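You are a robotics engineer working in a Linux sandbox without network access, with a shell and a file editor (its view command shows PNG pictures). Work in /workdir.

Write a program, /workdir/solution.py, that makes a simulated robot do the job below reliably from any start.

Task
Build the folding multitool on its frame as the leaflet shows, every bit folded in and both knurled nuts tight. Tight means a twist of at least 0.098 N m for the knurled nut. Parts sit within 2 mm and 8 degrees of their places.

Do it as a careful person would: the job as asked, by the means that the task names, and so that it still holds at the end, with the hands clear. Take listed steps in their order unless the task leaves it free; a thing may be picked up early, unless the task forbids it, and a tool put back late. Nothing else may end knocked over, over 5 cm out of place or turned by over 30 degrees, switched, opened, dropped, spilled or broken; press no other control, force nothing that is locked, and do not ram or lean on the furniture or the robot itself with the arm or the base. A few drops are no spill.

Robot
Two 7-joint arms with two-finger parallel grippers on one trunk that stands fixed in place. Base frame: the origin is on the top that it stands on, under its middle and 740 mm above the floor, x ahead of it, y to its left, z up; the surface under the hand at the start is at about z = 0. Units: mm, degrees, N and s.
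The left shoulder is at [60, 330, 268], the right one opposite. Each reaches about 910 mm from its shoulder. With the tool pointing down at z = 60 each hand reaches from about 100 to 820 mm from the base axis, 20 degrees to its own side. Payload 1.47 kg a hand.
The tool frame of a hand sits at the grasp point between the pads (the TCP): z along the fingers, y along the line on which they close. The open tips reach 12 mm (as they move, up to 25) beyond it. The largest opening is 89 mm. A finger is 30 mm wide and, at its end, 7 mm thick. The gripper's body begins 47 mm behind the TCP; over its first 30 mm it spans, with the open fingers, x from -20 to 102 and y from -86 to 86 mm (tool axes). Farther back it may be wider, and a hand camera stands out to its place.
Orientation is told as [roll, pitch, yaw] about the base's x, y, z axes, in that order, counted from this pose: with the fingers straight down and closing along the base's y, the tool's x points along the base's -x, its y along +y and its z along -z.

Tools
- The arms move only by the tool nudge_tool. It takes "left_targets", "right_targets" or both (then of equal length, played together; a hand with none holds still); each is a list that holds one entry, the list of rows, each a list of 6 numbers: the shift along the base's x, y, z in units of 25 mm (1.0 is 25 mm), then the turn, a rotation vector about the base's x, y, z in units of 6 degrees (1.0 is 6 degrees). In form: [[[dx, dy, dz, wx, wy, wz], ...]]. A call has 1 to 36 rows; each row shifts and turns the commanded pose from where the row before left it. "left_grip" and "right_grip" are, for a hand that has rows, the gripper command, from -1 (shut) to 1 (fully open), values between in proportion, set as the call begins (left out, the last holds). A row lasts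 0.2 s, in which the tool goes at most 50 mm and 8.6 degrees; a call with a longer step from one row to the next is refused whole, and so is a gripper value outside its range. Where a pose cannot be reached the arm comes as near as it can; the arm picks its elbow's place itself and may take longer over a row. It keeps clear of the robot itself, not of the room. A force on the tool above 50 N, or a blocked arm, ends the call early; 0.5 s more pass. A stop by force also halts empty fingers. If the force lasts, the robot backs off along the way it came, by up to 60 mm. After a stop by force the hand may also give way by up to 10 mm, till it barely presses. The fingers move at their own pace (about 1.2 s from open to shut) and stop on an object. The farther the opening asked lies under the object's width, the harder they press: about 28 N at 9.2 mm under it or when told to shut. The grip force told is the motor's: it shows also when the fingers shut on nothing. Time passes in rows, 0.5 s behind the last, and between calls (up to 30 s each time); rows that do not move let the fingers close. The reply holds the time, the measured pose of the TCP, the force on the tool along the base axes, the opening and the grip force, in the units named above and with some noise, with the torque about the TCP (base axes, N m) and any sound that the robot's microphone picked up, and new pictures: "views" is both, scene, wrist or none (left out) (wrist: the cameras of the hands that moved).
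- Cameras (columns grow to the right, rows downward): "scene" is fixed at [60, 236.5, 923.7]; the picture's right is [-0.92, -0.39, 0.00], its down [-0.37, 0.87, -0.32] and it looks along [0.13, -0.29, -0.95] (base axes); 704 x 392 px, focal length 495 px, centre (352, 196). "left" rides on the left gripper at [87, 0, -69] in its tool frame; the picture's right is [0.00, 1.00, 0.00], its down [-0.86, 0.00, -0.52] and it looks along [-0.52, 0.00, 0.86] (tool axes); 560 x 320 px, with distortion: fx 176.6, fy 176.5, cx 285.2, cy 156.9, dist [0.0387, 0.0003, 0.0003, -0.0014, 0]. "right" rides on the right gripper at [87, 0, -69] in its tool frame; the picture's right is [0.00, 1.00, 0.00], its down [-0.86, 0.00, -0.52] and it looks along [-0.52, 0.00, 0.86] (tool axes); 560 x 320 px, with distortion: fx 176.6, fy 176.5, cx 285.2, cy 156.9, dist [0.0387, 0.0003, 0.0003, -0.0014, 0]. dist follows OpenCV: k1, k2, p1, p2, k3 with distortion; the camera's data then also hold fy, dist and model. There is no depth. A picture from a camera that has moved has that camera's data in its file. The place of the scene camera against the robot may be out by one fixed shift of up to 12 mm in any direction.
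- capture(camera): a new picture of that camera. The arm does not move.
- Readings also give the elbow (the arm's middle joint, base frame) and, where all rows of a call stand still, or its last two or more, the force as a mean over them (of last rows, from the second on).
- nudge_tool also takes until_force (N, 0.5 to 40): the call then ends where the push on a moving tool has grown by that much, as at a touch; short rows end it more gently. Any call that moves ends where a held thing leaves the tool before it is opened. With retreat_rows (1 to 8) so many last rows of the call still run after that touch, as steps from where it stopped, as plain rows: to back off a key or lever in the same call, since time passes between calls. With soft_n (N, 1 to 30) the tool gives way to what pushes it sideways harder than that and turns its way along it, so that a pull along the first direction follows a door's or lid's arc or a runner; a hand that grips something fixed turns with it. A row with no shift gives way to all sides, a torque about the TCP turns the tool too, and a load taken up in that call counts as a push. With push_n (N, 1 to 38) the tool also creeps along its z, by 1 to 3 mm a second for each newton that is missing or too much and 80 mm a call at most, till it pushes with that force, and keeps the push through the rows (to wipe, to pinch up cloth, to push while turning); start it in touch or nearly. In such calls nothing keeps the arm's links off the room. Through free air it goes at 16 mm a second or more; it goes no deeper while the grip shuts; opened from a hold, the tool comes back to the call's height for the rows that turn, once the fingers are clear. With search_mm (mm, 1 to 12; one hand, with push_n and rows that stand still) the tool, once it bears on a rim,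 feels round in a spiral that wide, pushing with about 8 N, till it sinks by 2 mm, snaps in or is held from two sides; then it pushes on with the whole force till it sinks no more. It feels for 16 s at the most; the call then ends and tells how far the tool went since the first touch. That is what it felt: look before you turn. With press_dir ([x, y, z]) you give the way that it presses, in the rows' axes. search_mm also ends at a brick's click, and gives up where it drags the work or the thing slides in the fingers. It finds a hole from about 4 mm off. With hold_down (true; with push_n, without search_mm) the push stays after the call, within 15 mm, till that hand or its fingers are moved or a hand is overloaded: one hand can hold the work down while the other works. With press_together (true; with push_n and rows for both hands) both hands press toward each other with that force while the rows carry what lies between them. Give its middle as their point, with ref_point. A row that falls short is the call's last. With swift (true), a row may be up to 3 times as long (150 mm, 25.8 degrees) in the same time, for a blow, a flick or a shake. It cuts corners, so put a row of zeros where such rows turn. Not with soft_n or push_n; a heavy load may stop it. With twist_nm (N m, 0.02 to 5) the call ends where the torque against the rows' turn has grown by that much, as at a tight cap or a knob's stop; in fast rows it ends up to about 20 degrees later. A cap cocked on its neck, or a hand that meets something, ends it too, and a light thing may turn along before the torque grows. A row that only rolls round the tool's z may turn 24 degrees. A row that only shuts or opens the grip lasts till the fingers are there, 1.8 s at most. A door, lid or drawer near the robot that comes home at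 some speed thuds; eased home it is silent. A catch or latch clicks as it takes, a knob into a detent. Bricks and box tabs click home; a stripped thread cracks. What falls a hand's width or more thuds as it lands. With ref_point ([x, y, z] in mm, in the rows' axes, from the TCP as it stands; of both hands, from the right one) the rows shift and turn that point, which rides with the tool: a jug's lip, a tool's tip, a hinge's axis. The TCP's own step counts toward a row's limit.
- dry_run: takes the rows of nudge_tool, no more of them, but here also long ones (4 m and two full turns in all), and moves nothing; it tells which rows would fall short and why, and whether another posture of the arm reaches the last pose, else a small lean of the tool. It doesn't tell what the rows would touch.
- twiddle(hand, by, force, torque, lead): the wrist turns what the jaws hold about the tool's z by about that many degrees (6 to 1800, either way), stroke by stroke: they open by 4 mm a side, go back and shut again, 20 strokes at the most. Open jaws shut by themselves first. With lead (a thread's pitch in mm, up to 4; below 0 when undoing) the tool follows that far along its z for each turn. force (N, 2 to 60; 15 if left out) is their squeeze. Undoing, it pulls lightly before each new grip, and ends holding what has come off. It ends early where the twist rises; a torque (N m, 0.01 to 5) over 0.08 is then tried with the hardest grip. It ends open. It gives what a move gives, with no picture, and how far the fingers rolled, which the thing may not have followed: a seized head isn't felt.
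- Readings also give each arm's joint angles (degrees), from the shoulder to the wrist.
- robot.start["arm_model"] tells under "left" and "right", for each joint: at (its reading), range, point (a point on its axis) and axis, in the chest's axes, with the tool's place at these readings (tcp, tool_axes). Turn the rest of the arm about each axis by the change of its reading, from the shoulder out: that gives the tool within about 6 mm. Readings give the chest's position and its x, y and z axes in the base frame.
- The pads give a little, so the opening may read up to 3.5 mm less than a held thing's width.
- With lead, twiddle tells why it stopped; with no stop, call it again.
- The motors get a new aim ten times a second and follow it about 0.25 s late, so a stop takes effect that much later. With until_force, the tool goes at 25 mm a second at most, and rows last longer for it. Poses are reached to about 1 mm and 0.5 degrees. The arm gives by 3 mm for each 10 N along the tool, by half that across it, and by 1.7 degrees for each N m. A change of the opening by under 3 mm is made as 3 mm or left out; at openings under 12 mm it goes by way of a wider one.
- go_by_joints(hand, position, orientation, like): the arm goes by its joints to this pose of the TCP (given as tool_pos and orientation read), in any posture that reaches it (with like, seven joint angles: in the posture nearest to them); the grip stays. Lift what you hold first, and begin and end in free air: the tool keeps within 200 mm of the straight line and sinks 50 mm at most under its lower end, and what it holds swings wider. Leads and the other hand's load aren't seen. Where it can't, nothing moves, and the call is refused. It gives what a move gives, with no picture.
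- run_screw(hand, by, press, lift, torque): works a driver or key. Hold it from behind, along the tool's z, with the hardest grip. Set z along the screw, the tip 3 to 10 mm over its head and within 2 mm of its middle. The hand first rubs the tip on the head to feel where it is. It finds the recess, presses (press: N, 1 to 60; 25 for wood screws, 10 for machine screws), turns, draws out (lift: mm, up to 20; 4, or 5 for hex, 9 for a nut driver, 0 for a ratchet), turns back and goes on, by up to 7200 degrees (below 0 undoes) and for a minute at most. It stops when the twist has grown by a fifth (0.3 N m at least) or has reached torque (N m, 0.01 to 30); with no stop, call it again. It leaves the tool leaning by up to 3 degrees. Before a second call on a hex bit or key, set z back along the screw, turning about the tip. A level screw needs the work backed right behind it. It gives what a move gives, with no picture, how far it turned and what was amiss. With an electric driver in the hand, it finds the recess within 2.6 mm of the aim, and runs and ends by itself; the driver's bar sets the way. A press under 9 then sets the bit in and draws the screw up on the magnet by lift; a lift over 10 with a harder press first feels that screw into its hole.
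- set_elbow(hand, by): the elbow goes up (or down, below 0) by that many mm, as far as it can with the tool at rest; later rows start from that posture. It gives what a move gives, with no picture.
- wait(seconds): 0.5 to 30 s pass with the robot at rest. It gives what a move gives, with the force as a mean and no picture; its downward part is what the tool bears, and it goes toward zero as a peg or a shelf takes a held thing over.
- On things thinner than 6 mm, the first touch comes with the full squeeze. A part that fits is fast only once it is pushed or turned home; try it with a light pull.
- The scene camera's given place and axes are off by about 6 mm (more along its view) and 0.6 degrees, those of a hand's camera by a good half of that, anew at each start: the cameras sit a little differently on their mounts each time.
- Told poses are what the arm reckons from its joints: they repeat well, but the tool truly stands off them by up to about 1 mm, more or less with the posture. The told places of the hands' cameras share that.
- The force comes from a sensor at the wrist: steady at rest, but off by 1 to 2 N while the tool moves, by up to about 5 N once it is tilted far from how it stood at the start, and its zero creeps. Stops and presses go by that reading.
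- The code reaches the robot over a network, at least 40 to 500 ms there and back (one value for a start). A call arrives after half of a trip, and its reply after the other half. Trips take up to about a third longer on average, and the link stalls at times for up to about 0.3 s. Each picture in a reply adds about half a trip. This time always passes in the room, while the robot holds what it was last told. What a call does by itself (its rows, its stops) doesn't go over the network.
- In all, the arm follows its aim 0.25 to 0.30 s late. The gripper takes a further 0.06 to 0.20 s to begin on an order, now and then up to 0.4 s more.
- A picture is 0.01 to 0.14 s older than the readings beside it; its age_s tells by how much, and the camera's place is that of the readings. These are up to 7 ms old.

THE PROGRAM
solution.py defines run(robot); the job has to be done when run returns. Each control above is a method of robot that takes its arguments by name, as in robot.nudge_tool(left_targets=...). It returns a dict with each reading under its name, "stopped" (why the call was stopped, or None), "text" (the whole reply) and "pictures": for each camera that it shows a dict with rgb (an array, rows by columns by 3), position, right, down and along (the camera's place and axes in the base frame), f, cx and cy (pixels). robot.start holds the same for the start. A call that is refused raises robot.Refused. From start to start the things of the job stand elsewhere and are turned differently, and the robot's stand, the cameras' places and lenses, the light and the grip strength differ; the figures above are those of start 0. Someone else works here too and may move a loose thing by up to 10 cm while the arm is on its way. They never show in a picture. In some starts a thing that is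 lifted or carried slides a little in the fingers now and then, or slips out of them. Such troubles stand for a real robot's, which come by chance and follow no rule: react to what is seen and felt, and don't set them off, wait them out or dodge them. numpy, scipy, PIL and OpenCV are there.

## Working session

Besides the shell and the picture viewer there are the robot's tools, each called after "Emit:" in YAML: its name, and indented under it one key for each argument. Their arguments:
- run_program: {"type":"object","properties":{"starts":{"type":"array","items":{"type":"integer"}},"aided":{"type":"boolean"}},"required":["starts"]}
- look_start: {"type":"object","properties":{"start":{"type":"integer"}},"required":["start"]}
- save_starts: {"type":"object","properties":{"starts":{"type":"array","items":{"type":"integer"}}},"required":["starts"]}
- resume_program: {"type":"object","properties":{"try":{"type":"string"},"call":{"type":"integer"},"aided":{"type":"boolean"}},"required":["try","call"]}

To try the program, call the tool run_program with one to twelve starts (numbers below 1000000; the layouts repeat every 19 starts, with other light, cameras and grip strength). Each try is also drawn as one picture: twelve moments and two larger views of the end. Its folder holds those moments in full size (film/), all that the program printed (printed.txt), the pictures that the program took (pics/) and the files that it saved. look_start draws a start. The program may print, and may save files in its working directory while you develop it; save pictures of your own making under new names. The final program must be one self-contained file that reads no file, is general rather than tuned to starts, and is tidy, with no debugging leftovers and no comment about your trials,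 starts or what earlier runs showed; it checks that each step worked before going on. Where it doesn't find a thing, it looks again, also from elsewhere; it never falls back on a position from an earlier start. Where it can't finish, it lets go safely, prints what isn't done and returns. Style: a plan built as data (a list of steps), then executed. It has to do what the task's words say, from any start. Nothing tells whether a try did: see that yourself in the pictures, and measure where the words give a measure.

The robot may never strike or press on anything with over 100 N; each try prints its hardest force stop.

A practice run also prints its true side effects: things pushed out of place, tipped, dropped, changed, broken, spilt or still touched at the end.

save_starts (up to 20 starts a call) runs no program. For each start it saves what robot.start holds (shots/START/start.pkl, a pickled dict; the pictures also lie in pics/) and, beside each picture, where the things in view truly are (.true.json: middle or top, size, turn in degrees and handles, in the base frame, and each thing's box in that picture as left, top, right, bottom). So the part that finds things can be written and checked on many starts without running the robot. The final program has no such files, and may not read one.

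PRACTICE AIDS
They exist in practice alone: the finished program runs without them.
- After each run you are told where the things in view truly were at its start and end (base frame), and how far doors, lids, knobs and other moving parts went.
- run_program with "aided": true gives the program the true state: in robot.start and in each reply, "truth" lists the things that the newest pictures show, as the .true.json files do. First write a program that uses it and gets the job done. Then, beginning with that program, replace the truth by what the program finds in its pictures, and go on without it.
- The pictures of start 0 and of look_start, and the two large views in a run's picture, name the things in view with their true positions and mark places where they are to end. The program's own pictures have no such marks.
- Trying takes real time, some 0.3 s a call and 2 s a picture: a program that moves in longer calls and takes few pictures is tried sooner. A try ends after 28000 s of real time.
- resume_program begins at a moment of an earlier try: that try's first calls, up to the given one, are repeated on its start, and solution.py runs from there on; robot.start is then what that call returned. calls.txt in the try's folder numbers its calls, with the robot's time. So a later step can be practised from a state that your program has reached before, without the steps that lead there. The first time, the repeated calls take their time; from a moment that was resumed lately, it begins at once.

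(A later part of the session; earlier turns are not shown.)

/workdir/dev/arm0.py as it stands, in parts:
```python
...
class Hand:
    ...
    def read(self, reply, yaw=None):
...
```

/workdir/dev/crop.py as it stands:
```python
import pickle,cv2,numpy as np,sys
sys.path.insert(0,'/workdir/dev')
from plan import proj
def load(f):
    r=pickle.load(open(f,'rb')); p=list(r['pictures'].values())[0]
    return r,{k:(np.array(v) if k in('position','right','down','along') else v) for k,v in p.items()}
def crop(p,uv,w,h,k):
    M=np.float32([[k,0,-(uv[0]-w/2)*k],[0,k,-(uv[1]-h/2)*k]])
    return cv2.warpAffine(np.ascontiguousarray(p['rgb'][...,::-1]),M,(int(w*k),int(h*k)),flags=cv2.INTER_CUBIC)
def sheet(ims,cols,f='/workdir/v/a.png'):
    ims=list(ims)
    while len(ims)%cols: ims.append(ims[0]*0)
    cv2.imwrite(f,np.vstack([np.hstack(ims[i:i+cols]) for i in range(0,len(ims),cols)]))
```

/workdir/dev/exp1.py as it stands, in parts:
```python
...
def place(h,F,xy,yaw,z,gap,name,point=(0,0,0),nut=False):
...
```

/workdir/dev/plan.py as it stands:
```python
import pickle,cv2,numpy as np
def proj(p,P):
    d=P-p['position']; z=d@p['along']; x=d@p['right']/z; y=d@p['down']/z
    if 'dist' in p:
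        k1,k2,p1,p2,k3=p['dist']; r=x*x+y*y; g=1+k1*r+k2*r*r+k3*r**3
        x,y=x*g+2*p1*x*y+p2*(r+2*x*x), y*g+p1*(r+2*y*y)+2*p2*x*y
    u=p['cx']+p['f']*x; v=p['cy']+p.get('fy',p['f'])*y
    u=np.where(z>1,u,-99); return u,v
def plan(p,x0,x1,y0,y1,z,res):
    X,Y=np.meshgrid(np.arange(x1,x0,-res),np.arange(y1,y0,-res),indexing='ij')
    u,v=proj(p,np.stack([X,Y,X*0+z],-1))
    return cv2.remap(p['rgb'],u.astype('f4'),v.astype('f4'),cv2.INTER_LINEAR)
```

Emit:
run_program:
  starts: [19,22,23,25,26,28,29,30,31,34,35,36]
  aided: true

```text
start 19: the program ran to its end; ended at 93 s after 87 calls; force stops 0; side effects: none; picture: runs/014_start19/film.png
truly, at the start (base frame, mm): blue hex bit middle [305.0, 214.0, 24.0], turned -90.0 degrees; brass spacer middle [195.0, -115.0, 24.0], turned -90.0 degrees; green star bit middle [250.0, 113.0, 24.0], turned -90.0 degrees; brass spacer middle [195.0, -160.0, 24.0], turned -90.0 degrees; red hex bit middle [195.0, 213.0, 24.0], turned -90.0 degrees; brass spacer middle [195.0, -205.0, 24.0], turned -90.0 degrees; purple cross bit middle [360.0, 114.0, 24.0], turned -90.0 degrees; brass spacer middle [243.0, -115.0, 24.0], turned -90.0 degrees; orange hex bit middle [250.0, 213.0, 24.0], turned -90.0 degrees; brass spacer middle [243.0, -160.0, 24.0], turned -90.0 degrees; black side plate middle [355.0, -165.0, 23.0], turned -90.0 degrees; knurled nut middle [119.0, 100.0, 5.0], turned -78.0 degrees; knurled nut middle [406.0, -182.0, 14.0], turned -155.0 degrees; multitool leaflet middle [551.0, -18.0, 133.0], turned -92.0 degrees; multitool frame middle [260.0, -5.0, 45.0], turned -90.0 degrees; multitool job board middle [285.0, -5.0, 14.0], turned -90.0 degrees
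truly, at the end (base frame, mm): blue hex bit middle [305.0, 214.0, 24.0], turned -90.0 degrees; green star bit middle [250.0, 113.0, 24.0], turned -90.0 degrees; red hex bit middle [195.0, 213.0, 24.0], turned -90.0 degrees; brass spacer middle [195.0, -205.0, 24.0], turned -90.0 degrees; purple cross bit middle [360.0, 114.0, 24.0], turned -90.0 degrees; orange hex bit middle [250.0, 213.0, 24.0], turned -90.0 degrees; black side plate middle [355.0, -165.0, 23.0], turned -90.0 degrees; knurled nut middle [119.0, 100.0, 5.0], turned -78.0 degrees; knurled nut middle [406.0, -182.0, 14.0], turned -155.0 degrees

start 22: the program ran to its end; ended at 95 s after 87 calls; force stops 0; side effects: none; picture: runs/014_start22/film.png
truly, at the start (base frame, mm): blue hex bit middle [305.0, 264.0, 24.0], turned -90.0 degrees; brass spacer middle [195.0, -65.0, 24.0], turned -90.0 degrees; green star bit middle [250.0, 163.0, 24.0], turned -90.0 degrees; brass spacer middle [195.0, -110.0, 24.0], turned -90.0 degrees; red hex bit middle [195.0, 263.0, 24.0], turned -90.0 degrees; purple cross bit middle [360.0, 164.0, 24.0], turned -90.0 degrees; brass spacer middle [243.0, -65.0, 24.0], turned -90.0 degrees; orange hex bit middle [250.0, 263.0, 24.0], turned -90.0 degrees; brass spacer middle [243.0, -110.0, 24.0], turned -90.0 degrees; black side plate middle [355.0, -115.0, 23.0], turned -90.0 degrees; knurled nut middle [218.0, 86.0, 14.0], turned 39.0 degrees; knurled nut middle [115.0, -81.0, 5.0], turned 18.0 degrees; multitool leaflet middle [543.0, 71.0, 133.0], turned -88.0 degrees; multitool frame middle [260.0, 45.0, 45.0], turned -90.0 degrees; multitool job board middle [285.0, 45.0, 14.0], turned -90.0 degrees
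truly, at the end (base frame, mm): blue hex bit middle [305.0, 264.0, 24.0], turned -90.0 degrees; brass spacer middle [195.0, -65.0, 24.0], turned -90.0 degrees; green star bit middle [250.0, 163.0, 24.0], turned -90.0 degrees; brass spacer middle [195.0, -110.0, 24.0], turned -90.0 degrees; red hex bit middle [195.0, 263.0, 24.0], turned -90.0 degrees; brass spacer middle [195.0, -155.0, 24.0], turned -90.0 degrees; purple cross bit middle [360.0, 164.0, 24.0], turned -90.0 degrees; brass spacer middle [243.0, -65.0, 24.0], turned -90.0 degrees; orange hex bit middle [250.0, 263.0, 24.0], turned -90.0 degrees; brass spacer middle [243.0, -110.0, 24.0], turned -90.0 degrees; black side plate middle [355.0, -115.0, 23.0], turned -90.0 degrees; knurled nut middle [218.0, 86.0, 14.0], turned 39.0 degrees; knurled nut middle [115.0, -81.0, 5.0], turned 18.0 degrees; multitool frame middle [260.0, 45.0, 45.0], turned -90.0 degrees; multitool job board middle [285.0, 45.0, 14.0], turned -90.0 degrees

start 23: the program ran to its end; ended at 88 s after 87 calls; force stops 0; side effects: none; picture: runs/014_start23/film.png
truly, at the start (base frame, mm): blue hex bit middle [355.0, 164.0, 24.0], turned -90.0 degrees; brass spacer middle [245.0, -165.0, 24.0], turned -90.0 degrees; green star bit middle [300.0, 64.0, 24.0], turned -90.0 degrees; brass spacer middle [245.0, -210.0, 24.0], turned -90.0 degrees; red hex bit middle [245.0, 163.0, 24.0], turned -90.0 degrees; brass spacer middle [245.0, -255.0, 24.0], turned -90.0 degrees; purple cross bit middle [410.0, 64.0, 24.0], turned -90.0 degrees; brass spacer middle [293.0, -165.0, 24.0], turned -90.0 degrees; orange hex bit middle [300.0, 164.0, 24.0], turned -90.0 degrees; brass spacer middle [293.0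, -210.0, 24.0], turned -90.0 degrees; black side plate middle [405.0, -215.0, 23.0], turned -90.0 degrees; knurled nut middle [176.0, 40.0, 5.0], turned -53.0 degrees; knurled nut middle [432.0, -294.0, 14.0], turned 58.0 degrees; multitool frame middle [310.0, -55.0, 45.0], turned -90.0 degrees; multitool job board middle [335.0, -55.0, 14.0], turned -90.0 degrees; multitool leaflet middle [589.0, -85.0, 133.0], turned -89.0 degrees
truly, at the end (base frame, mm): blue hex bit middle [355.0, 164.0, 24.0], turned -90.0 degrees; green star bit middle [300.0, 64.0, 24.0], turned -90.0 degrees; brass spacer middle [245.0, -210.0, 24.0], turned -90.0 degrees; red hex bit middle [245.0, 163.0, 24.0], turned -90.0 degrees; brass spacer middle [245.0, -255.0, 24.0], turned -90.0 degrees; purple cross bit middle [410.0, 64.0, 24.0], turned -90.0 degrees; orange hex bit middle [300.0, 164.0, 24.0], turned -90.0 degrees; knurled nut middle [176.0, 40.0, 5.0], turned -53.0 degrees

start 25: the program ran to its end; ended at 83 s after 85 calls; force stops 0; side effects: none; picture: runs/014_start25/film.png
truly, at the start (base frame, mm): blue hex bit middle [355.0, 214.0, 24.0], turned -90.0 degrees; brass spacer middle [245.0, -115.0, 24.0], turned -90.0 degrees; green star bit middle [300.0, 114.0, 24.0], turned -90.0 degrees; brass spacer middle [245.0, -160.0, 24.0], turned -90.0 degrees; red hex bit middle [245.0, 213.0, 24.0], turned -90.0 degrees; brass spacer middle [245.0, -205.0, 24.0], turned -90.0 degrees; purple cross bit middle [410.0, 114.0, 24.0], turned -90.0 degrees; brass spacer middle [293.0, -115.0, 24.0], turned -90.0 degrees; orange hex bit middle [300.0, 214.0, 24.0], turned -90.0 degrees; brass spacer middle [293.0, -160.0, 24.0], turned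 -90.0 degrees; black side plate middle [405.0, -165.0, 23.0], turned -90.0 degrees; knurled nut middle [231.0, 42.0, 14.0], turned 29.0 degrees; knurled nut middle [178.0, -268.0, 5.0], turned 71.0 degrees; multitool leaflet middle [601.0, -35.0, 133.0], turned -89.0 degrees; multitool frame middle [310.0, -5.0, 45.0], turned -90.0 degrees; multitool job board middle [335.0, -5.0, 14.0], turned -90.0 degrees
truly, at the end (base frame, mm): blue hex bit middle [355.0, 214.0, 24.0], turned -90.0 degrees; green star bit middle [300.0, 114.0, 24.0], turned -90.0 degrees; red hex bit middle [245.0, 213.0, 24.0], turned -90.0 degrees; brass spacer middle [245.0, -205.0, 24.0], turned -90.0 degrees; purple cross bit middle [410.0, 114.0, 24.0], turned -90.0 degrees; orange hex bit middle [300.0, 214.0, 24.0], turned -90.0 degrees; knurled nut middle [178.0, -268.0, 5.0], turned 71.0 degrees

start 26: the program ran to its end; ended at 87 s after 87 calls; force stops 0; side effects: none; picture: runs/014_start26/film.png
truly, at the start (base frame, mm): blue hex bit middle [305.0, 164.0, 24.0], turned -90.0 degrees; green star bit middle [250.0, 63.0, 24.0], turned -90.0 degrees; red hex bit middle [195.0, 163.0, 24.0], turned -90.0 degrees; purple cross bit middle [360.0, 64.0, 24.0], turned -90.0 degrees; brass spacer middle [243.0, -165.0, 24.0], turned -90.0 degrees; orange hex bit middle [250.0, 163.0, 24.0], turned -90.0 degrees; brass spacer middle [243.0, -210.0, 24.0], turned -90.0 degrees; black side plate middle [355.0, -215.0, 23.0], turned -90.0 degrees; knurled nut middle [389.0, -395.0, 5.0], turned 136.0 degrees; knurled nut middle [218.0, 0.0, 14.0], turned -124.0 degrees; multitool leaflet middle [547.0, -36.0, 133.0], turned -88.0 degrees; multitool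 frame middle [260.0, -55.0, 45.0], turned -90.0 degrees; multitool job board middle [285.0, -55.0, 14.0], turned -90.0 degrees
truly, at the end (base frame, mm): blue hex bit middle [305.0, 164.0, 24.0], turned -90.0 degrees; green star bit middle [250.0, 63.0, 24.0], turned -90.0 degrees; brass spacer middle [195.0, -210.0, 24.0], turned -90.0 degrees; red hex bit middle [195.0, 163.0, 24.0], turned -90.0 degrees; brass spacer middle [195.0, -255.0, 24.0], turned -90.0 degrees; purple cross bit middle [360.0, 64.0, 24.0], turned -90.0 degrees; orange hex bit middle [250.0, 163.0, 24.0], turned -90.0 degrees; brass spacer middle [243.0, -210.0, 24.0], turned -90.0 degrees; black side plate middle [355.0, -215.0, 23.0], turned -90.0 degrees; knurled nut middle [389.0, -395.0, 5.0], turned 136.0 degrees; knurled nut middle [218.0, 0.0, 14.0], turned -124.0 degrees

start 28: the program ran to its end; ended at 70 s after 82 calls; force stops 0; side effects: none; picture: runs/014_start28/film.png
truly, at the start (base frame, mm): blue hex bit middle [305.0, 164.0, 24.0], turned -90.0 degrees; brass spacer middle [195.0, -165.0, 24.0], turned -90.0 degrees; green star bit middle [250.0, 63.0, 24.0], turned -90.0 degrees; brass spacer middle [195.0, -210.0, 24.0], turned -90.0 degrees; red hex bit middle [195.0, 163.0, 24.0], turned -90.0 degrees; brass spacer middle [195.0, -255.0, 24.0], turned -90.0 degrees; purple cross bit middle [360.0, 64.0, 24.0], turned -90.0 degrees; brass spacer middle [243.0, -165.0, 24.0], turned -90.0 degrees; orange hex bit middle [250.0, 163.0, 24.0], turned -90.0 degrees; brass spacer middle [243.0, -210.0, 24.0], turned -90.0 degrees; black side plate middle [355.0, -215.0, 23.0], turned -90.0 degrees; knurled nut middle [118.0, -175.0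, 5.0], turned -43.0 degrees; multitool frame middle [260.0, -55.0, 45.0], turned -90.0 degrees; multitool leaflet middle [545.0, -35.0, 133.0], turned -89.0 degrees; multitool job board middle [285.0, -55.0, 14.0], turned -90.0 degrees
truly, at the end (base frame, mm): blue hex bit middle [305.0, 164.0, 24.0], turned -90.0 degrees; brass spacer middle [195.0, -165.0, 24.0], turned -90.0 degrees; green star bit middle [250.0, 63.0, 24.0], turned -90.0 degrees; brass spacer middle [195.0, -210.0, 24.0], turned -90.0 degrees; red hex bit middle [195.0, 163.0, 24.0], turned -90.0 degrees; brass spacer middle [195.0, -255.0, 24.0], turned -90.0 degrees; purple cross bit middle [360.0, 64.0, 24.0], turned -90.0 degrees; orange hex bit middle [250.0, 163.0, 24.0], turned -90.0 degrees; brass spacer middle [243.0, -210.0, 24.0], turned -90.0 degrees; black side plate middle [355.0, -215.0, 23.0], turned -90.0 degrees; knurled nut middle [118.0, -175.0, 5.0], turned -43.0 degrees

start 29: the program ran to its end; ended at 75 s after 87 calls; force stops 0; side effects: none; picture: runs/014_start29/film.png
truly, at the start (base frame, mm): blue hex bit middle [305.0, 314.0, 24.0], turned -90.0 degrees; green star bit middle [250.0, 213.0, 24.0], turned -90.0 degrees; red hex bit middle [195.0, 313.0, 24.0], turned -90.0 degrees; brass spacer middle [195.0, -105.0, 24.0], turned -90.0 degrees; purple cross bit middle [360.0, 214.0, 24.0], turned -90.0 degrees; orange hex bit middle [250.0, 313.0, 24.0], turned -90.0 degrees; black side plate middle [355.0, -65.0, 23.0], turned -90.0 degrees; knurled nut middle [415.0, -139.0, 14.0], turned 129.0 degrees; knurled nut middle [224.0, -145.0, 14.0], turned -23.0 degrees; multitool leaflet middle [538.0, 100.0, 133.0],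 turned -90.0 degrees; multitool job board middle [285.0, 95.0, 14.0], turned -90.0 degrees; multitool frame middle [260.0, 95.0, 45.0], turned -90.0 degrees
truly, at the end (base frame, mm): blue hex bit middle [305.0, 314.0, 24.0], turned -90.0 degrees; green star bit middle [250.0, 213.0, 24.0], turned -90.0 degrees; red hex bit middle [195.0, 313.0, 24.0], turned -90.0 degrees; brass spacer middle [195.0, -105.0, 24.0], turned -90.0 degrees; purple cross bit middle [360.0, 214.0, 24.0], turned -90.0 degrees; orange hex bit middle [250.0, 313.0, 24.0], turned -90.0 degrees; black side plate middle [355.0, -65.0, 23.0], turned -90.0 degrees; knurled nut middle [415.0, -139.0, 14.0], turned 129.0 degrees; knurled nut middle [224.0, -145.0, 14.0], turned -23.0 degrees; multitool frame middle [260.0, 95.0, 45.0], turned -90.0 degrees; multitool job board middle [285.0, 95.0, 14.0], turned -90.0 degrees; multitool leaflet middle [538.0, 100.0, 133.0], turned -90.0 degrees

start 30: the program ran to its end; ended at 114 s after 85 calls; force stops 0; side effects: none; picture: runs/014_start30/film.png
truly, at the start (base frame, mm): blue hex bit middle [305.0, 213.0, 24.0], turned -90.0 degrees; brass spacer middle [195.0, -115.0, 24.0], turned -90.0 degrees; green star bit middle [250.0, 113.0, 24.0], turned -90.0 degrees; brass spacer middle [195.0, -160.0, 24.0], turned -90.0 degrees; red hex bit middle [195.0, 213.0, 24.0], turned -90.0 degrees; brass spacer middle [195.0, -205.0, 24.0], turned -90.0 degrees; purple cross bit middle [360.0, 113.0, 24.0], turned -90.0 degrees; brass spacer middle [243.0, -115.0, 24.0], turned -90.0 degrees; orange hex bit middle [250.0, 213.0, 24.0], turned -90.0 degrees; brass spacer middle [243.0, -160.0, 24.0], turned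 -90.0 degrees; black side plate middle [355.0, -165.0, 23.0], turned -90.0 degrees; knurled nut middle [150.0, -332.0, 5.0], turned 1.0 degrees; knurled nut middle [236.0, -86.0, 14.0], turned -76.0 degrees; multitool leaflet middle [559.0, -20.0, 133.0], turned -89.0 degrees; multitool frame middle [260.0, -5.0, 45.0], turned -90.0 degrees; multitool job board middle [285.0, -5.0, 14.0], turned -90.0 degrees
truly, at the end (base frame, mm): blue hex bit middle [305.0, 213.0, 24.0], turned -90.0 degrees; brass spacer middle [195.0, -115.0, 24.0], turned -90.0 degrees; green star bit middle [250.0, 113.0, 24.0], turned -90.0 degrees; brass spacer middle [195.0, -160.0, 24.0], turned -90.0 degrees; red hex bit middle [195.0, 213.0, 24.0], turned -90.0 degrees; brass spacer middle [195.0, -205.0, 24.0], turned -90.0 degrees; purple cross bit middle [360.0, 113.0, 24.0], turned -90.0 degrees; orange hex bit middle [250.0, 213.0, 24.0], turned -90.0 degrees; black side plate middle [355.0, -165.0, 23.0], turned -90.0 degrees; knurled nut middle [150.0, -332.0, 5.0], turned 1.0 degrees; knurled nut middle [236.0, -86.0, 14.0], turned -76.0 degrees

start 31: the program ran to its end; ended at 96 s after 87 calls; force stops 0; side effects: none; picture: runs/014_start31/film.png
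truly, at the start (base frame, mm): blue hex bit middle [305.0, 164.0, 24.0], turned -90.0 degrees; brass spacer middle [195.0, -165.0, 24.0], turned -90.0 degrees; green star bit middle [250.0, 63.0, 24.0], turned -90.0 degrees; brass spacer middle [195.0, -210.0, 24.0], turned -90.0 degrees; red hex bit middle [195.0, 163.0, 24.0], turned -90.0 degrees; brass spacer middle [195.0, -255.0, 24.0], turned -90.0 degrees; purple cross bit middle [360.0, 64.0, 24.0], turned -90.0 degrees; brass spacer middle [243.0, -165.0, 24.0], turned -90.0 degrees; orange hex bit middle [250.0, 163.0, 24.0], turned -90.0 degrees; brass spacer middle [243.0, -210.0, 24.0], turned -90.0 degrees; black side plate middle [355.0, -215.0, 23.0], turned -90.0 degrees; knurled nut middle [194.0, -226.0, 14.0], turned -97.0 degrees; knurled nut middle [299.0, -110.0, 14.0], turned 141.0 degrees; multitool leaflet middle [550.0, -55.0, 133.0], turned -92.0 degrees; multitool frame middle [260.0, -55.0, 45.0], turned -90.0 degrees; multitool job board middle [285.0, -55.0, 14.0], turned -90.0 degrees
truly, at the end (base frame, mm): blue hex bit middle [305.0, 164.0, 24.0], turned -90.0 degrees; brass spacer middle [195.0, -165.0, 24.0], turned -90.0 degrees; green star bit middle [250.0, 63.0, 24.0], turned -90.0 degrees; brass spacer middle [195.0, -210.0, 24.0], turned -90.0 degrees; red hex bit middle [195.0, 163.0, 24.0], turned -90.0 degrees; brass spacer middle [195.0, -255.0, 24.0], turned -90.0 degrees; purple cross bit middle [360.0, 64.0, 24.0], turned -90.0 degrees; orange hex bit middle [250.0, 163.0, 24.0], turned -90.0 degrees; brass spacer middle [243.0, -210.0, 24.0], turned -90.0 degrees; knurled nut middle [194.0, -226.0, 14.0], turned -97.0 degrees

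start 34: the program ran to its end; ended at 79 s after 87 calls; force stops 0; side effects: none; picture: runs/014_start34/film.png
truly, at the start (base frame, mm): blue hex bit middle [305.0, 264.0, 24.0], turned -90.0 degrees; brass spacer middle [195.0, -65.0, 24.0], turned -90.0 degrees; green star bit middle [250.0, 163.0, 24.0], turned -90.0 degrees; brass spacer middle [195.0, -110.0, 24.0], turned -90.0 degrees; red hex bit middle [195.0, 263.0, 24.0], turned -90.0 degrees; brass spacer middle [195.0, -155.0, 24.0], turned -90.0 degrees; purple cross bit middle [360.0, 164.0, 24.0], turned -90.0 degrees; brass spacer middle [243.0, -65.0, 24.0], turned -90.0 degrees; orange hex bit middle [250.0, 263.0, 24.0], turned -90.0 degrees; brass spacer middle [243.0, -110.0, 24.0], turned -90.0 degrees; black side plate middle [355.0, -115.0, 23.0], turned -90.0 degrees; knurled nut middle [371.0, -212.0, 14.0], turned 62.0 degrees; knurled nut middle [244.0, -311.0, 5.0], turned -40.0 degrees; multitool leaflet middle [547.0, 35.0, 133.0], turned -91.0 degrees; multitool frame middle [260.0, 45.0, 45.0], turned -90.0 degrees; multitool job board middle [285.0, 45.0, 14.0], turned -90.0 degrees
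truly, at the end (base frame, mm): blue hex bit middle [305.0, 264.0, 24.0], turned -90.0 degrees; brass spacer middle [195.0, -65.0, 24.0], turned -90.0 degrees; green star bit middle [250.0, 163.0, 24.0], turned -90.0 degrees; brass spacer middle [195.0, -110.0, 24.0], turned -90.0 degrees; red hex bit middle [195.0, 263.0, 24.0], turned -90.0 degrees; brass spacer middle [195.0, -155.0, 24.0], turned -90.0 degrees; purple cross bit middle [360.0, 164.0, 24.0], turned -90.0 degrees; brass spacer middle [243.0, -65.0, 24.0], turned -90.0 degrees; orange hex bit middle [250.0, 263.0, 24.0], turned -90.0 degrees; brass spacer middle [243.0, -110.0, 24.0], turned -90.0 degrees; black side plate middle [355.0, -115.0, 23.0], turned -90.0 degrees; knurled nut middle [371.0, -212.0, 14.0], turned 62.0 degrees; knurled nut middle [244.0, -311.0, 5.0], turned -40.0 degrees

start 35: the program ran to its end; ended at 118 s after 87 calls; force stops 0; side effects: none; picture: runs/014_start35/film.png
truly, at the start (base frame, mm): blue hex bit middle [355.0, 263.0, 24.0], turned -90.0 degrees; brass spacer middle [245.0, -65.0, 24.0], turned -90.0 degrees; green star bit middle [300.0, 163.0, 24.0], turned -90.0 degrees; brass spacer middle [245.0, -110.0, 24.0], turned -90.0 degrees; red hex bit middle [245.0, 263.0, 24.0], turned -90.0 degrees; brass spacer middle [245.0, -155.0, 24.0], turned -90.0 degrees; purple cross bit middle [410.0, 163.0, 24.0], turned -90.0 degrees; brass spacer middle [293.0, -65.0, 24.0], turned -90.0 degrees; orange hex bit middle [300.0, 263.0, 24.0], turned -90.0 degrees; brass spacer middle [293.0, -110.0, 24.0], turned -90.0 degrees; black side plate middle [405.0, -115.0, 23.0], turned -90.0 degrees; knurled nut middle [397.0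, -27.0, 14.0], turned 85.0 degrees; knurled nut middle [412.0, 88.0, 14.0], turned -51.0 degrees; multitool frame middle [310.0, 45.0, 45.0], turned -90.0 degrees; multitool job board middle [335.0, 45.0, 14.0], turned -90.0 degrees; multitool leaflet middle [599.0, 68.0, 133.0], turned -87.0 degrees
truly, at the end (base frame, mm): blue hex bit middle [355.0, 263.0, 24.0], turned -90.0 degrees; brass spacer middle [245.0, -65.0, 24.0], turned -90.0 degrees; green star bit middle [300.0, 163.0, 24.0], turned -90.0 degrees; brass spacer middle [245.0, -110.0, 24.0], turned -90.0 degrees; red hex bit middle [245.0, 263.0, 24.0], turned -90.0 degrees; brass spacer middle [245.0, -155.0, 24.0], turned -90.0 degrees; purple cross bit middle [410.0, 163.0, 24.0], turned -90.0 degrees; brass spacer middle [293.0, -65.0, 24.0], turned -90.0 degrees; orange hex bit middle [300.0, 263.0, 24.0], turned -90.0 degrees; brass spacer middle [293.0, -110.0, 24.0], turned -90.0 degrees

start 36: the program ran to its end; ended at 108 s after 86 calls; force stops 0; side effects: none; picture: runs/014_start36/film.png
truly, at the start (base frame, mm): blue hex bit middle [305.0, 163.0, 24.0], turned -90.0 degrees; green star bit middle [250.0, 63.0, 24.0], turned -90.0 degrees; red hex bit middle [195.0, 163.0, 24.0], turned -90.0 degrees; purple cross bit middle [360.0, 63.0, 24.0], turned -90.0 degrees; orange hex bit middle [250.0, 163.0, 24.0], turned -90.0 degrees; black side plate middle [355.0, -215.0, 23.0], turned -90.0 degrees; knurled nut middle [25.0, -199.0, 5.0], turned -126.0 degrees; knurled nut middle [261.0, -237.0, 14.0], turned 61.0 degrees; multitool leaflet middle [548.0, -44.0, 133.0], turned -89.0 degrees; multitool frame middle [260.0, -55.0, 45.0],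 turned -90.0 degrees; multitool job board middle [285.0, -55.0, 14.0], turned -90.0 degrees
truly, at the end (base frame, mm): blue hex bit middle [305.0, 163.0, 24.0], turned -90.0 degrees; green star bit middle [250.0, 63.0, 24.0], turned -90.0 degrees; brass spacer middle [195.0, -210.0, 24.0], turned -90.0 degrees; red hex bit middle [195.0, 163.0, 24.0], turned -90.0 degrees; brass spacer middle [195.0, -255.0, 24.0], turned -90.0 degrees; purple cross bit middle [360.0, 63.0, 24.0], turned -90.0 degrees; orange hex bit middle [250.0, 163.0, 24.0], turned -90.0 degrees; brass spacer middle [243.0, -210.0, 24.0], turned -90.0 degrees; black side plate middle [355.0, -215.0, 23.0], turned -90.0 degrees; knurled nut middle [25.0, -199.0, 5.0], turned -126.0 degrees; knurled nut middle [261.0, -237.0, 14.0], turned 61.0 degrees
```

```bash
cd /workdir; grep -h -v -E "^(left|right) (cal|sv|nut|plate|spacers|orange|green|purple|park)" runs/014_start{19,28,29,36}/log.txt | sed -e 's/ F \[.*gap/ gap/' | cut -c1-230; python - <<'E'
import sys; sys.path.insert(0,'dev')
from crop import *
from plan import plan
ims=[]
for s in (28,36):
    for n in ('svR0','svR1','svR2','svL1','svL0'):
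        r,p=load(f'runs/014_start{s}/{n}.pkl'); ims.append(plan(p,-80,560,-520,420,12,1.7)[...,::-1])
    st=pickle.load(open(f'shots/{s%19}/start.pkl','rb'))['pictures']['scene']; st={k:(np.array(v) if k in('position','right','down','along') else v) for k,v in st.items()}
    ims.append(plan(st,-80,560,-520,420,12,1.7)[...,::-1])
sheet(ims,3)
E
```

```text
left elbow [-56.1, 321.0, 542.1] tip [329.  469.9 170.5] yaw 135.1 [0. 0.] gap 88.7 0.0 t 6.6 J [-11 -33 -15 151  -9  61 -64]  []
right elbow [-53.0, -313.9, 543.0] tip [ 330.7 -468.5  170.3] yaw -134.8 [-0.1 -0.1] gap 24.1 0.0 t 53.9 J [-14 -32 -12 151  -8  60 -66]  []
left elbow [-38.1, 283.9, 545.0] tip [330.9 467.9 170.5] yaw 135.2 [-0.1 -0.1] gap 23.5 0.0 t 92.7 J [-26 -31  -1 151   0  60 -72]  []
left elbow [-54.9, 319.0, 542.1] tip [330.3 469.1 170.3] yaw 134.9 [-0.  -0.3] gap 88.8 0.0 t 6.0 J [-12 -32 -14 151  -8  60 -65]  []
nut0 right hand would fall short: row 1 (row 1: joint 2, 4 at its end (1 is at the shoulder); short by 53.0 mm and 0.0 degrees; no clear posture reaches the last pose from here)
right elbow [-64.9, -347.0, 538.0] tip [ 330.  -470.2  170. ] yaw -135.1 [ 0.3 -0. ] gap 24.4 0.1 t 38.9 J [ -2 -34 -24 151 -14  62 -60]  []
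left elbow [-56.1, 322.0, 541.9] tip [329.6 469.3 169.7] yaw 135.0 [-0.1 -0.1] gap 24.0 0.0 t 70.4 J [-11 -33 -15 151  -9  61 -64]  []
left elbow [-40.2, 291.8, 545.9] tip [329.4 470.3 170.6] yaw 135.0 [-0.1  0.2] gap 88.9 0.0 t 6.6 J [-23 -31  -4 151  -3  60 -70]  []
right elbow [-11.0, -240.0, 543.0] tip [ 329.9 -469.8  169.2] yaw -134.9 [0.4 0.1] gap 24.8 0.0 t 43.4 J [-44 -32  16 151  10  61 -81]  []
left elbow [-38.1, 285.0, 545.9] tip [329.7 470.2 170.5] yaw 135.2 [0.1 0.1] gap 24.1 0.1 t 75.0 J [-26 -31  -2 151  -1  60 -71]  []
left elbow [-51.0, 312.0, 543.9] tip [329.5 470.1 170.4] yaw 135.0 [0.1 0.1] gap 88.7 0.0 t 6.9 J [-14 -32 -12 151  -7  61 -66]  []
nut0 right hand would fall short: row 1 (row 1: joint 2, 4 at its end (1 is at the shoulder); short by 151.0 mm and 0.0 degrees; no clear posture reaches the last pose from here)
right elbow [-37.3, -282.1, 544.8] tip [ 329.3 -469.3  170.5] yaw -134.5 [0.1 0. ] gap 23.9 0.0 t 61.6 J [-27 -32  -1 151   0  60 -73]  []
left elbow [-42.1, 294.0, 545.0] tip [329.3 469.6 169.7] yaw 135.1 [-0.2  0.1] gap 23.6 0.1 t 107.4 J [-22 -32  -5 151  -3  60 -70]  []
```

View /workdir/v/a.png

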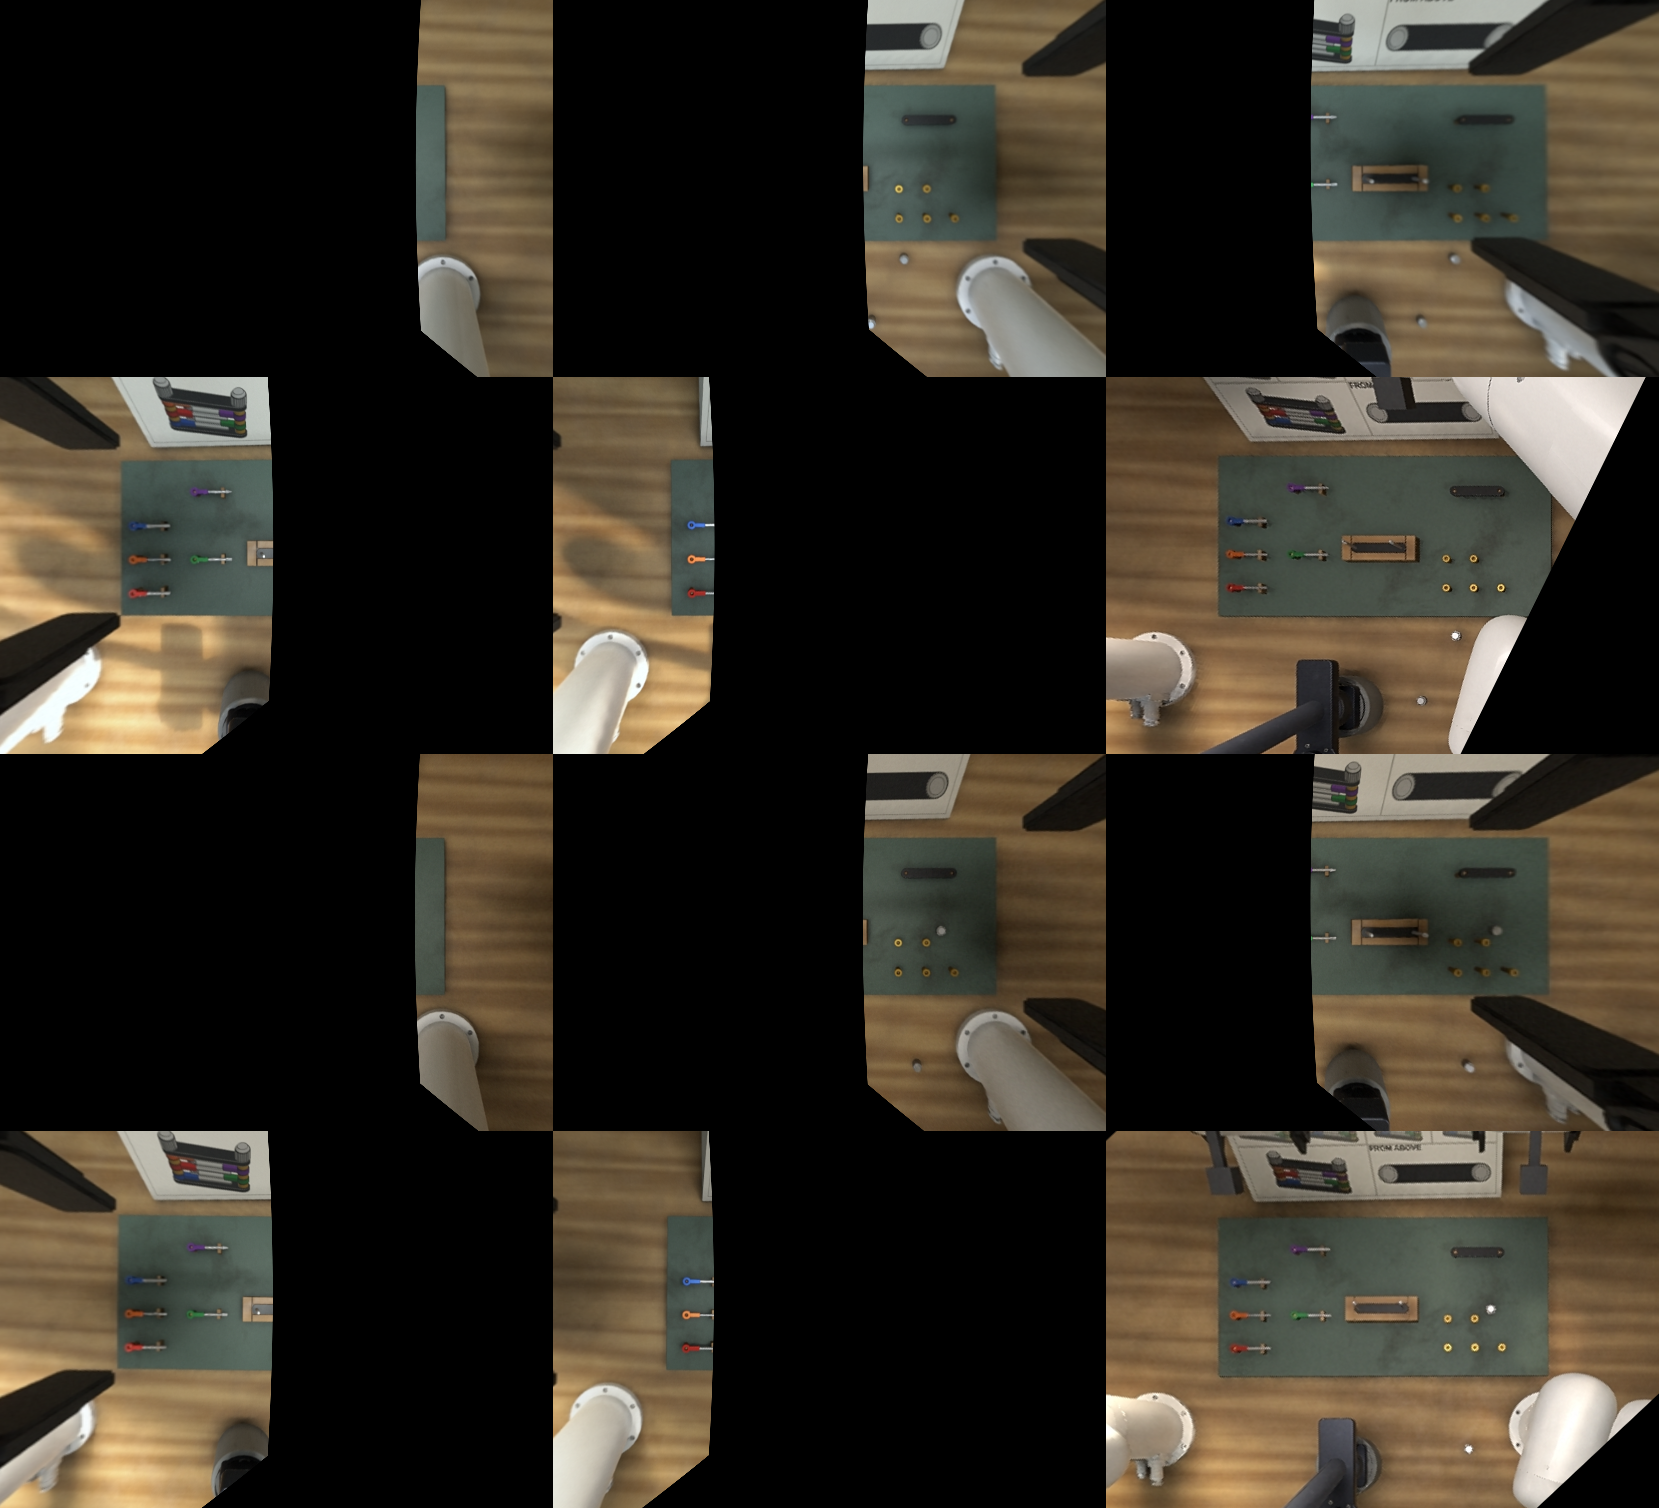

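```bash
cd /workdir; cat > src/10_base.py <<'E'
import cv2
import numpy as np
from scipy.optimize import least_squares
from scipy.spatial.transform import Rotation

# Lengths are in mm, angles in degrees, places in the robot's base frame.
UP = np.array([0.0, 0.0, 1.0])


# ---------------------------------------------------------------- geometry

def turn(vector):
    return Rotation.from_rotvec(np.array(vector, float), degrees=True).as_matrix()


def rotvec(matrix):
    return Rotation.from_matrix(matrix).as_rotvec(degrees=True)


def wrap(angle, period=360.0):
    return (angle + period / 2) % period - period / 2


def heading(yaw):
    return np.array([np.cos(np.radians(yaw)), np.sin(np.radians(yaw)), 0.0])


def bearing(vector):
    return float(np.degrees(np.arctan2(vector[1], vector[0])))


def apart(a, b):
    """Distance between places, seen from above."""
    return np.linalg.norm((np.asarray(a) - np.asarray(b))[..., :2], axis=-1)


def lifted(place, z):
    return np.array([place[0], place[1], z], float)


class Frame:
    """A place and an attitude."""

    def __init__(self, origin, axes):
        self.origin, self.axes = np.array(origin, float), axes

    @classmethod
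    def level(cls, origin, yaw):
        return cls(origin, turn(UP * yaw))

    @property
    def yaw(self):
        return bearing(self.axes[:, 0])

    def outer(self, points):
        return self.origin + np.asarray(points, float) @ self.axes.T

    def inner(self, points):
        return (np.asarray(points, float) - self.origin) @ self.axes

    def moved(self, by):
        """Shifted by by[:3] and turned by by[3:], both in the frame's own axes."""
        return Frame(self.outer(by[:3]), self.axes @ turn(by[3:]))

    def carrying(self, other):
        return Frame(self.outer(other.origin), self.axes @ other.axes)

    def seeing(self, other):
        return Frame(self.inner(other.origin), self.axes.T @ other.axes)
E
cat > src/30_view.py <<'E'


# ---------------------------------------------------------------- pictures and outlines

def sample(image, pixels, method=cv2.INTER_LINEAR):
    pixels = np.asarray(pixels, np.float32)
    grid = pixels if pixels.ndim == 3 else pixels[None]
    values = cv2.remap(image, grid[..., 0], grid[..., 1], method)
    return values if pixels.ndim == 3 else values[0]


class View:
    """One picture with the camera that took it."""

    def __init__(self, picture, mount):
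        self.rgb = np.asarray(picture['rgb'], np.float32)
        axes = np.array([picture[key] for key in ('right', 'down', 'along')], float).T
        self.told = Frame(picture['position'], Rotation.from_matrix(axes).as_matrix())
        self.camera = self.told.moved(mount)
        self.focal = np.array([picture['f'], picture.get('fy', picture['f'])])
        self.centre = np.array([picture['cx'], picture['cy']])
        self.lens = list(picture.get('dist') or [0.0] * 5)
        smooth = cv2.GaussianBlur(self.rgb, (0, 0), 0.6)
        self.du = cv2.Scharr(smooth, -1, 1, 0) / 32
        self.dv = cv2.Scharr(smooth, -1, 0, 1) / 32
        uu, vv, uv = ((a * b).sum(2) for a, b in ((self.du, self.du), (self.dv, self.dv), (self.du, self.dv)))
        self.grain = np.sqrt(np.percentile(uu + vv, 40)) + 0.7
        self.sway = np.dstack([uu - vv, 2 * uv]) / (uu + vv + (2.5 * self.grain) ** 2)[..., None]

    def project(self, points):
        local = self.camera.inner(points)
        depth = np.maximum(local[..., 2], 1.0)
        x, y = local[..., 0] / depth, local[..., 1] / depth
        k1, k2, p1, p2, k3 = self.lens
        r = np.minimum(x * x + y * y, 9.0)
        gain = 1 + r * (k1 + r * (k2 + r * k3))
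        bent = np.stack([x * gain + 2 * p1 * x * y + p2 * (r + 2 * x * x),
                         y * gain + 2 * p2 * x * y + p1 * (r + 2 * y * y)], -1)
        return np.where((local[..., 2:] > 1) & (r[..., None] < 4), self.centre + self.focal * bent, -999.0)

    def shows(self, pixels, margin=3):
        return ((pixels > margin) & (pixels < np.array(self.rgb.shape[1::-1]) - 1 - margin)).all(-1)

    def edges(self, points, tangents):
        """Pixels and normals of edge points."""
        pixels = self.project(points)
        along = self.project(points + 0.1 * tangents) - pixels
        along /= np.maximum(np.linalg.norm(along, axis=-1, keepdims=True), 1e-9)
        return pixels, along[..., ::-1] * [1, -1]

    def agreement(self, pixels, normals):
        """Per edge point: 1 where the picture has an edge that runs the same way, about 0 in clutter."""
        sway = sample(self.sway, pixels)
        return sway[..., 0] * (normals[..., 0] ** 2 - normals[..., 1] ** 2) + sway[..., 1] * 2 * normals.prod(-1)

    def snap(self, pixels, normals, reach):
        """The picture's edges next to edge points, and the trust in each."""
        steps = np.arange(-reach - 0.5, reach + 0.6, 0.25)
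        line = pixels[:, None] + steps[:, None] * normals[:, None]
        du, dv = (sample(image, line, cv2.INTER_CUBIC) for image in (self.du, self.dv))
        slope = np.linalg.norm(du * normals[:, None, :1] + dv * normals[:, None, 1:], axis=2)
        before, middle, after = slope[:, :-4], slope[:, 2:-2], slope[:, 4:]
        crest = (middle >= slope[:, 1:-3]) & (middle >= slope[:, 3:-1])
        merit = crest * middle * np.exp(-(steps[2:-2] / reach) ** 2)
        best = np.arange(len(pixels)), merit.argmax(1)
        bend = np.minimum(before[best] - 2 * middle[best] + after[best], -1e-6)
        offset = steps[2:-2][best[1]] + np.clip(0.25 * (before[best] - after[best]) / bend, -0.3, 0.3)
        found = pixels + offset[:, None] * normals
        trust = (merit[best] > 0) * self.shows(pixels) * np.clip(self.agreement(found, normals), 0, 1)
        return found, trust


class Outline:
    """The upright walls of a thing: points on their top edges, outward normals and heights."""

    def __init__(self, *pieces):
        self.points, self.normals, self.heights = (np.concatenate(column) for column in zip(*pieces))

    def seen(self, frame, view):
        """Points and tangents of the contour in a view: of a wall that faces the camera, its foot."""
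        facing = ((frame.inner(view.camera.origin) - self.points) * self.normals).sum(1) > 0
        points = self.points - np.outer(facing * self.heights, UP)
        return frame.outer(points), np.cross(UP, self.normals) @ frame.axes.T


def arc(x, radius, height, start=0.0, end=360.0, z=0.0):
    count = max(4, int(abs(radius) * np.radians(end - start) / 0.7))
    rays = np.array([heading(start + (end - start) * (i + 0.5) / count) for i in range(count)])
    return [x, 0, z] + abs(radius) * rays, np.sign(radius) * rays, np.full(count, float(height))


def wall(a, b, height, z=0.0, spacing=1.0):
    """A straight wall whose outside is on the right on the way from a to b."""
    a, b = lifted(a, z), lifted(b, z)
    count = max(2, int(apart(a, b) / spacing))
    normal = np.cross(b - a, UP) / apart(a, b)
    return a + np.outer((np.arange(count) + 0.5) / count, b - a), np.tile(normal, (count, 1)), np.full(count, float(height))


def flanks(start, end, half, height, z=0.0, spacing=1.0):
    return wall((start, -half), (end, -half), height, z, spacing), wall((end, half), (start, half), height, z, spacing)


def agreement(outline, frame, view):
    pixels, normals = view.edges(*outline.seen(frame, view))
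    shown = view.shows(pixels)
    return float(view.agreement(pixels, normals)[shown].sum() / max(shown.sum(), 0.5 * len(shown)))


def search(outline, frame, view, reach, step=1.0, turns=(0.0,)):
    """The frame within reach (in its own plane) at which the outline agrees best with the picture."""
    span = np.arange(-reach, reach + 1e-6, step)
    shifts = np.array([(x, y, 0.0) for x in span for y in span if np.hypot(x, y) <= reach + step]) @ frame.axes.T
    best = -1.0, frame
    for angle in turns:
        turned = frame.moved([0, 0, 0, 0, 0, angle])
        points, tangents = (column[::2] for column in outline.seen(turned, view))
        pixels, normals = view.edges(points + shifts[:, None], tangents)
        shown = view.shows(pixels)
        scores = (view.agreement(pixels, normals) * shown).sum(1) / np.maximum(shown.sum(1), 0.5 * len(points))
        if scores.max() > best[0]:
            best = scores.max(), Frame(frame.origin + shifts[scores.argmax()], turned.axes)
    return best[1]


def adjust(contours, start, spread, reaches=(2.5, 1.5, 1.0, 1.0)):
    """Fit parameters so that contours(parameters), a list of (view, points, tangents), lie on the pictures' edges."""
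    values = np.array(start, float)
    for reach in reaches:
        marks = []
        for view, points, tangents in contours(values):
            pixels, normals = view.edges(points, tangents)
            marks.append((normals, *view.snap(pixels, normals, reach)))

        def misses(trial):
            parts = [((view.project(points) - found) * normals).sum(1).clip(-9, 9) * trust
                     for (view, points, _), (normals, found, trust) in zip(contours(trial), marks)]
            return np.concatenate(parts + [0.3 * (trial - start) / spread])

        values = least_squares(misses, values, loss='soft_l1', f_scale=0.2 * reach, diff_step=None, max_nfev=8).x
    return values


def fit(outline, frame, views, free=(0, 1, 5)):
    """The frame, changed in the free ones of its three shifts and three turns, that suits the pictures best."""
    free = list(free)
    local = [(view, frame.inner(points), tangents @ frame.axes)
             for view in views for points, tangents in [outline.seen(frame, view)]]

    def placed(values):
        by = np.zeros(6)
        by[free] = values
        return frame.moved(by)

    def contours(values):
        trial = placed(values)
        return [(view, trial.outer(points), tangents @ trial.axes.T) for view, points, tangents in local]

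    return placed(adjust(contours, np.zeros(len(free)), np.array([3, 3, 3, 10, 10, 10.0])[free]))
E
cat > dev/t_cal.py <<'E'
import sys,glob,pickle,time
sys.path.insert(0,'dev')
exec(open('src/10_base.py').read()+open('src/30_view.py').read())
from crop import load,crop,sheet
np.set_printoptions(precision=2,suppress=True,linewidth=170)
def box(L,W,h): return (*flanks(-L+1.5,L-1.5,W,h,spacing=2), wall((L,-W+1.5),(L,W-1.5),h,spacing=1), wall((-L,W-1.5),(-L,-W+1.5),h,spacing=1))
HOLD=Outline(*box(61,23,0))
def calib(views,F,extra=False):
    H0=Frame.level([*F,29],90)
    fs=[]
    for v in views:
        f=search(HOLD,H0,v,8); fs.append(fit(HOLD,f,[v]))
    corners=np.array([[a*50,b*23,0] for a in(-1,1) for b in(-1,1)])
    obs=[v.project(f.outer(corners)) for v,f in zip(views,fs)]
    def setup(x):
        for v in views: v.camera=v.told.moved(x[:6])
        return H0.moved([x[6],x[7],0,0,0,x[8]])
    spread=np.array([3,3,3,.5,.5,.5,20,20,20]+([2,2] if extra else []))
    def res(x):
        H=setup(x); return np.concatenate([(v.project(H.outer(corners))-o).ravel() for v,o in zip(views,obs)]+[0.3*x/spread])
    x=least_squares(res,np.zeros(len(spread)),loss='soft_l1').x
    def cont(x):
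        H=setup(x); out=[]
        for v in views:
            p,t=HOLD.seen(H,v)
            if extra: p=p+(HOLD.normals*[x[9],x[10],0])@H.axes.T
            out.append((v,p,t))
        return out
    x=adjust(cont,x,spread*10,(1.5,1,1))
    H=setup(x)
    return x,H
if __name__=='__main__':
  out={}
  for d in sorted(glob.glob('runs/014_start*'))+sorted(glob.glob('runs/012_start*')):
    for h in('left','right'):
        rs=[load(f) for f in sorted(glob.glob(f'{d}/cal_{h}*.pkl'))]
        F=[t['centre'][:2] for r,_ in rs for t in r['truth'] if 'frame' in t['name']][0]
        views=[View(p,np.zeros(6)) for _,p in rs]
        t=time.time(); x,H=calib(views,F,True)
        dev=np.array([H.seeing(fit(HOLD,H,[v])).origin[:2] for v in views])
        print(d[-7:],h[0],x,'dev',np.abs(dev).max(0),'ag %.2f'%min(agreement(HOLD,H,v) for v in views),'%.1fs'%(time.time()-t))
        out[d,h]=(x[:6],H.origin,H.yaw)
  pickle.dump(out,open('dev/cal.pkl','wb'))
E
python dev/t_cal.py
```

```text
Traceback (most recent call last):
  File "/workdir/dev/t_cal.py", line 38, in <module>
    views=[View(p,np.zeros(6)) for _,p in rs]
           ~~~~^^^^^^^^^^^^^^^
  File "<string>", line 91, in __init__
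ValueError: The truth value of an array with more than one element is ambiguous. Use a.any() or a.all()
```

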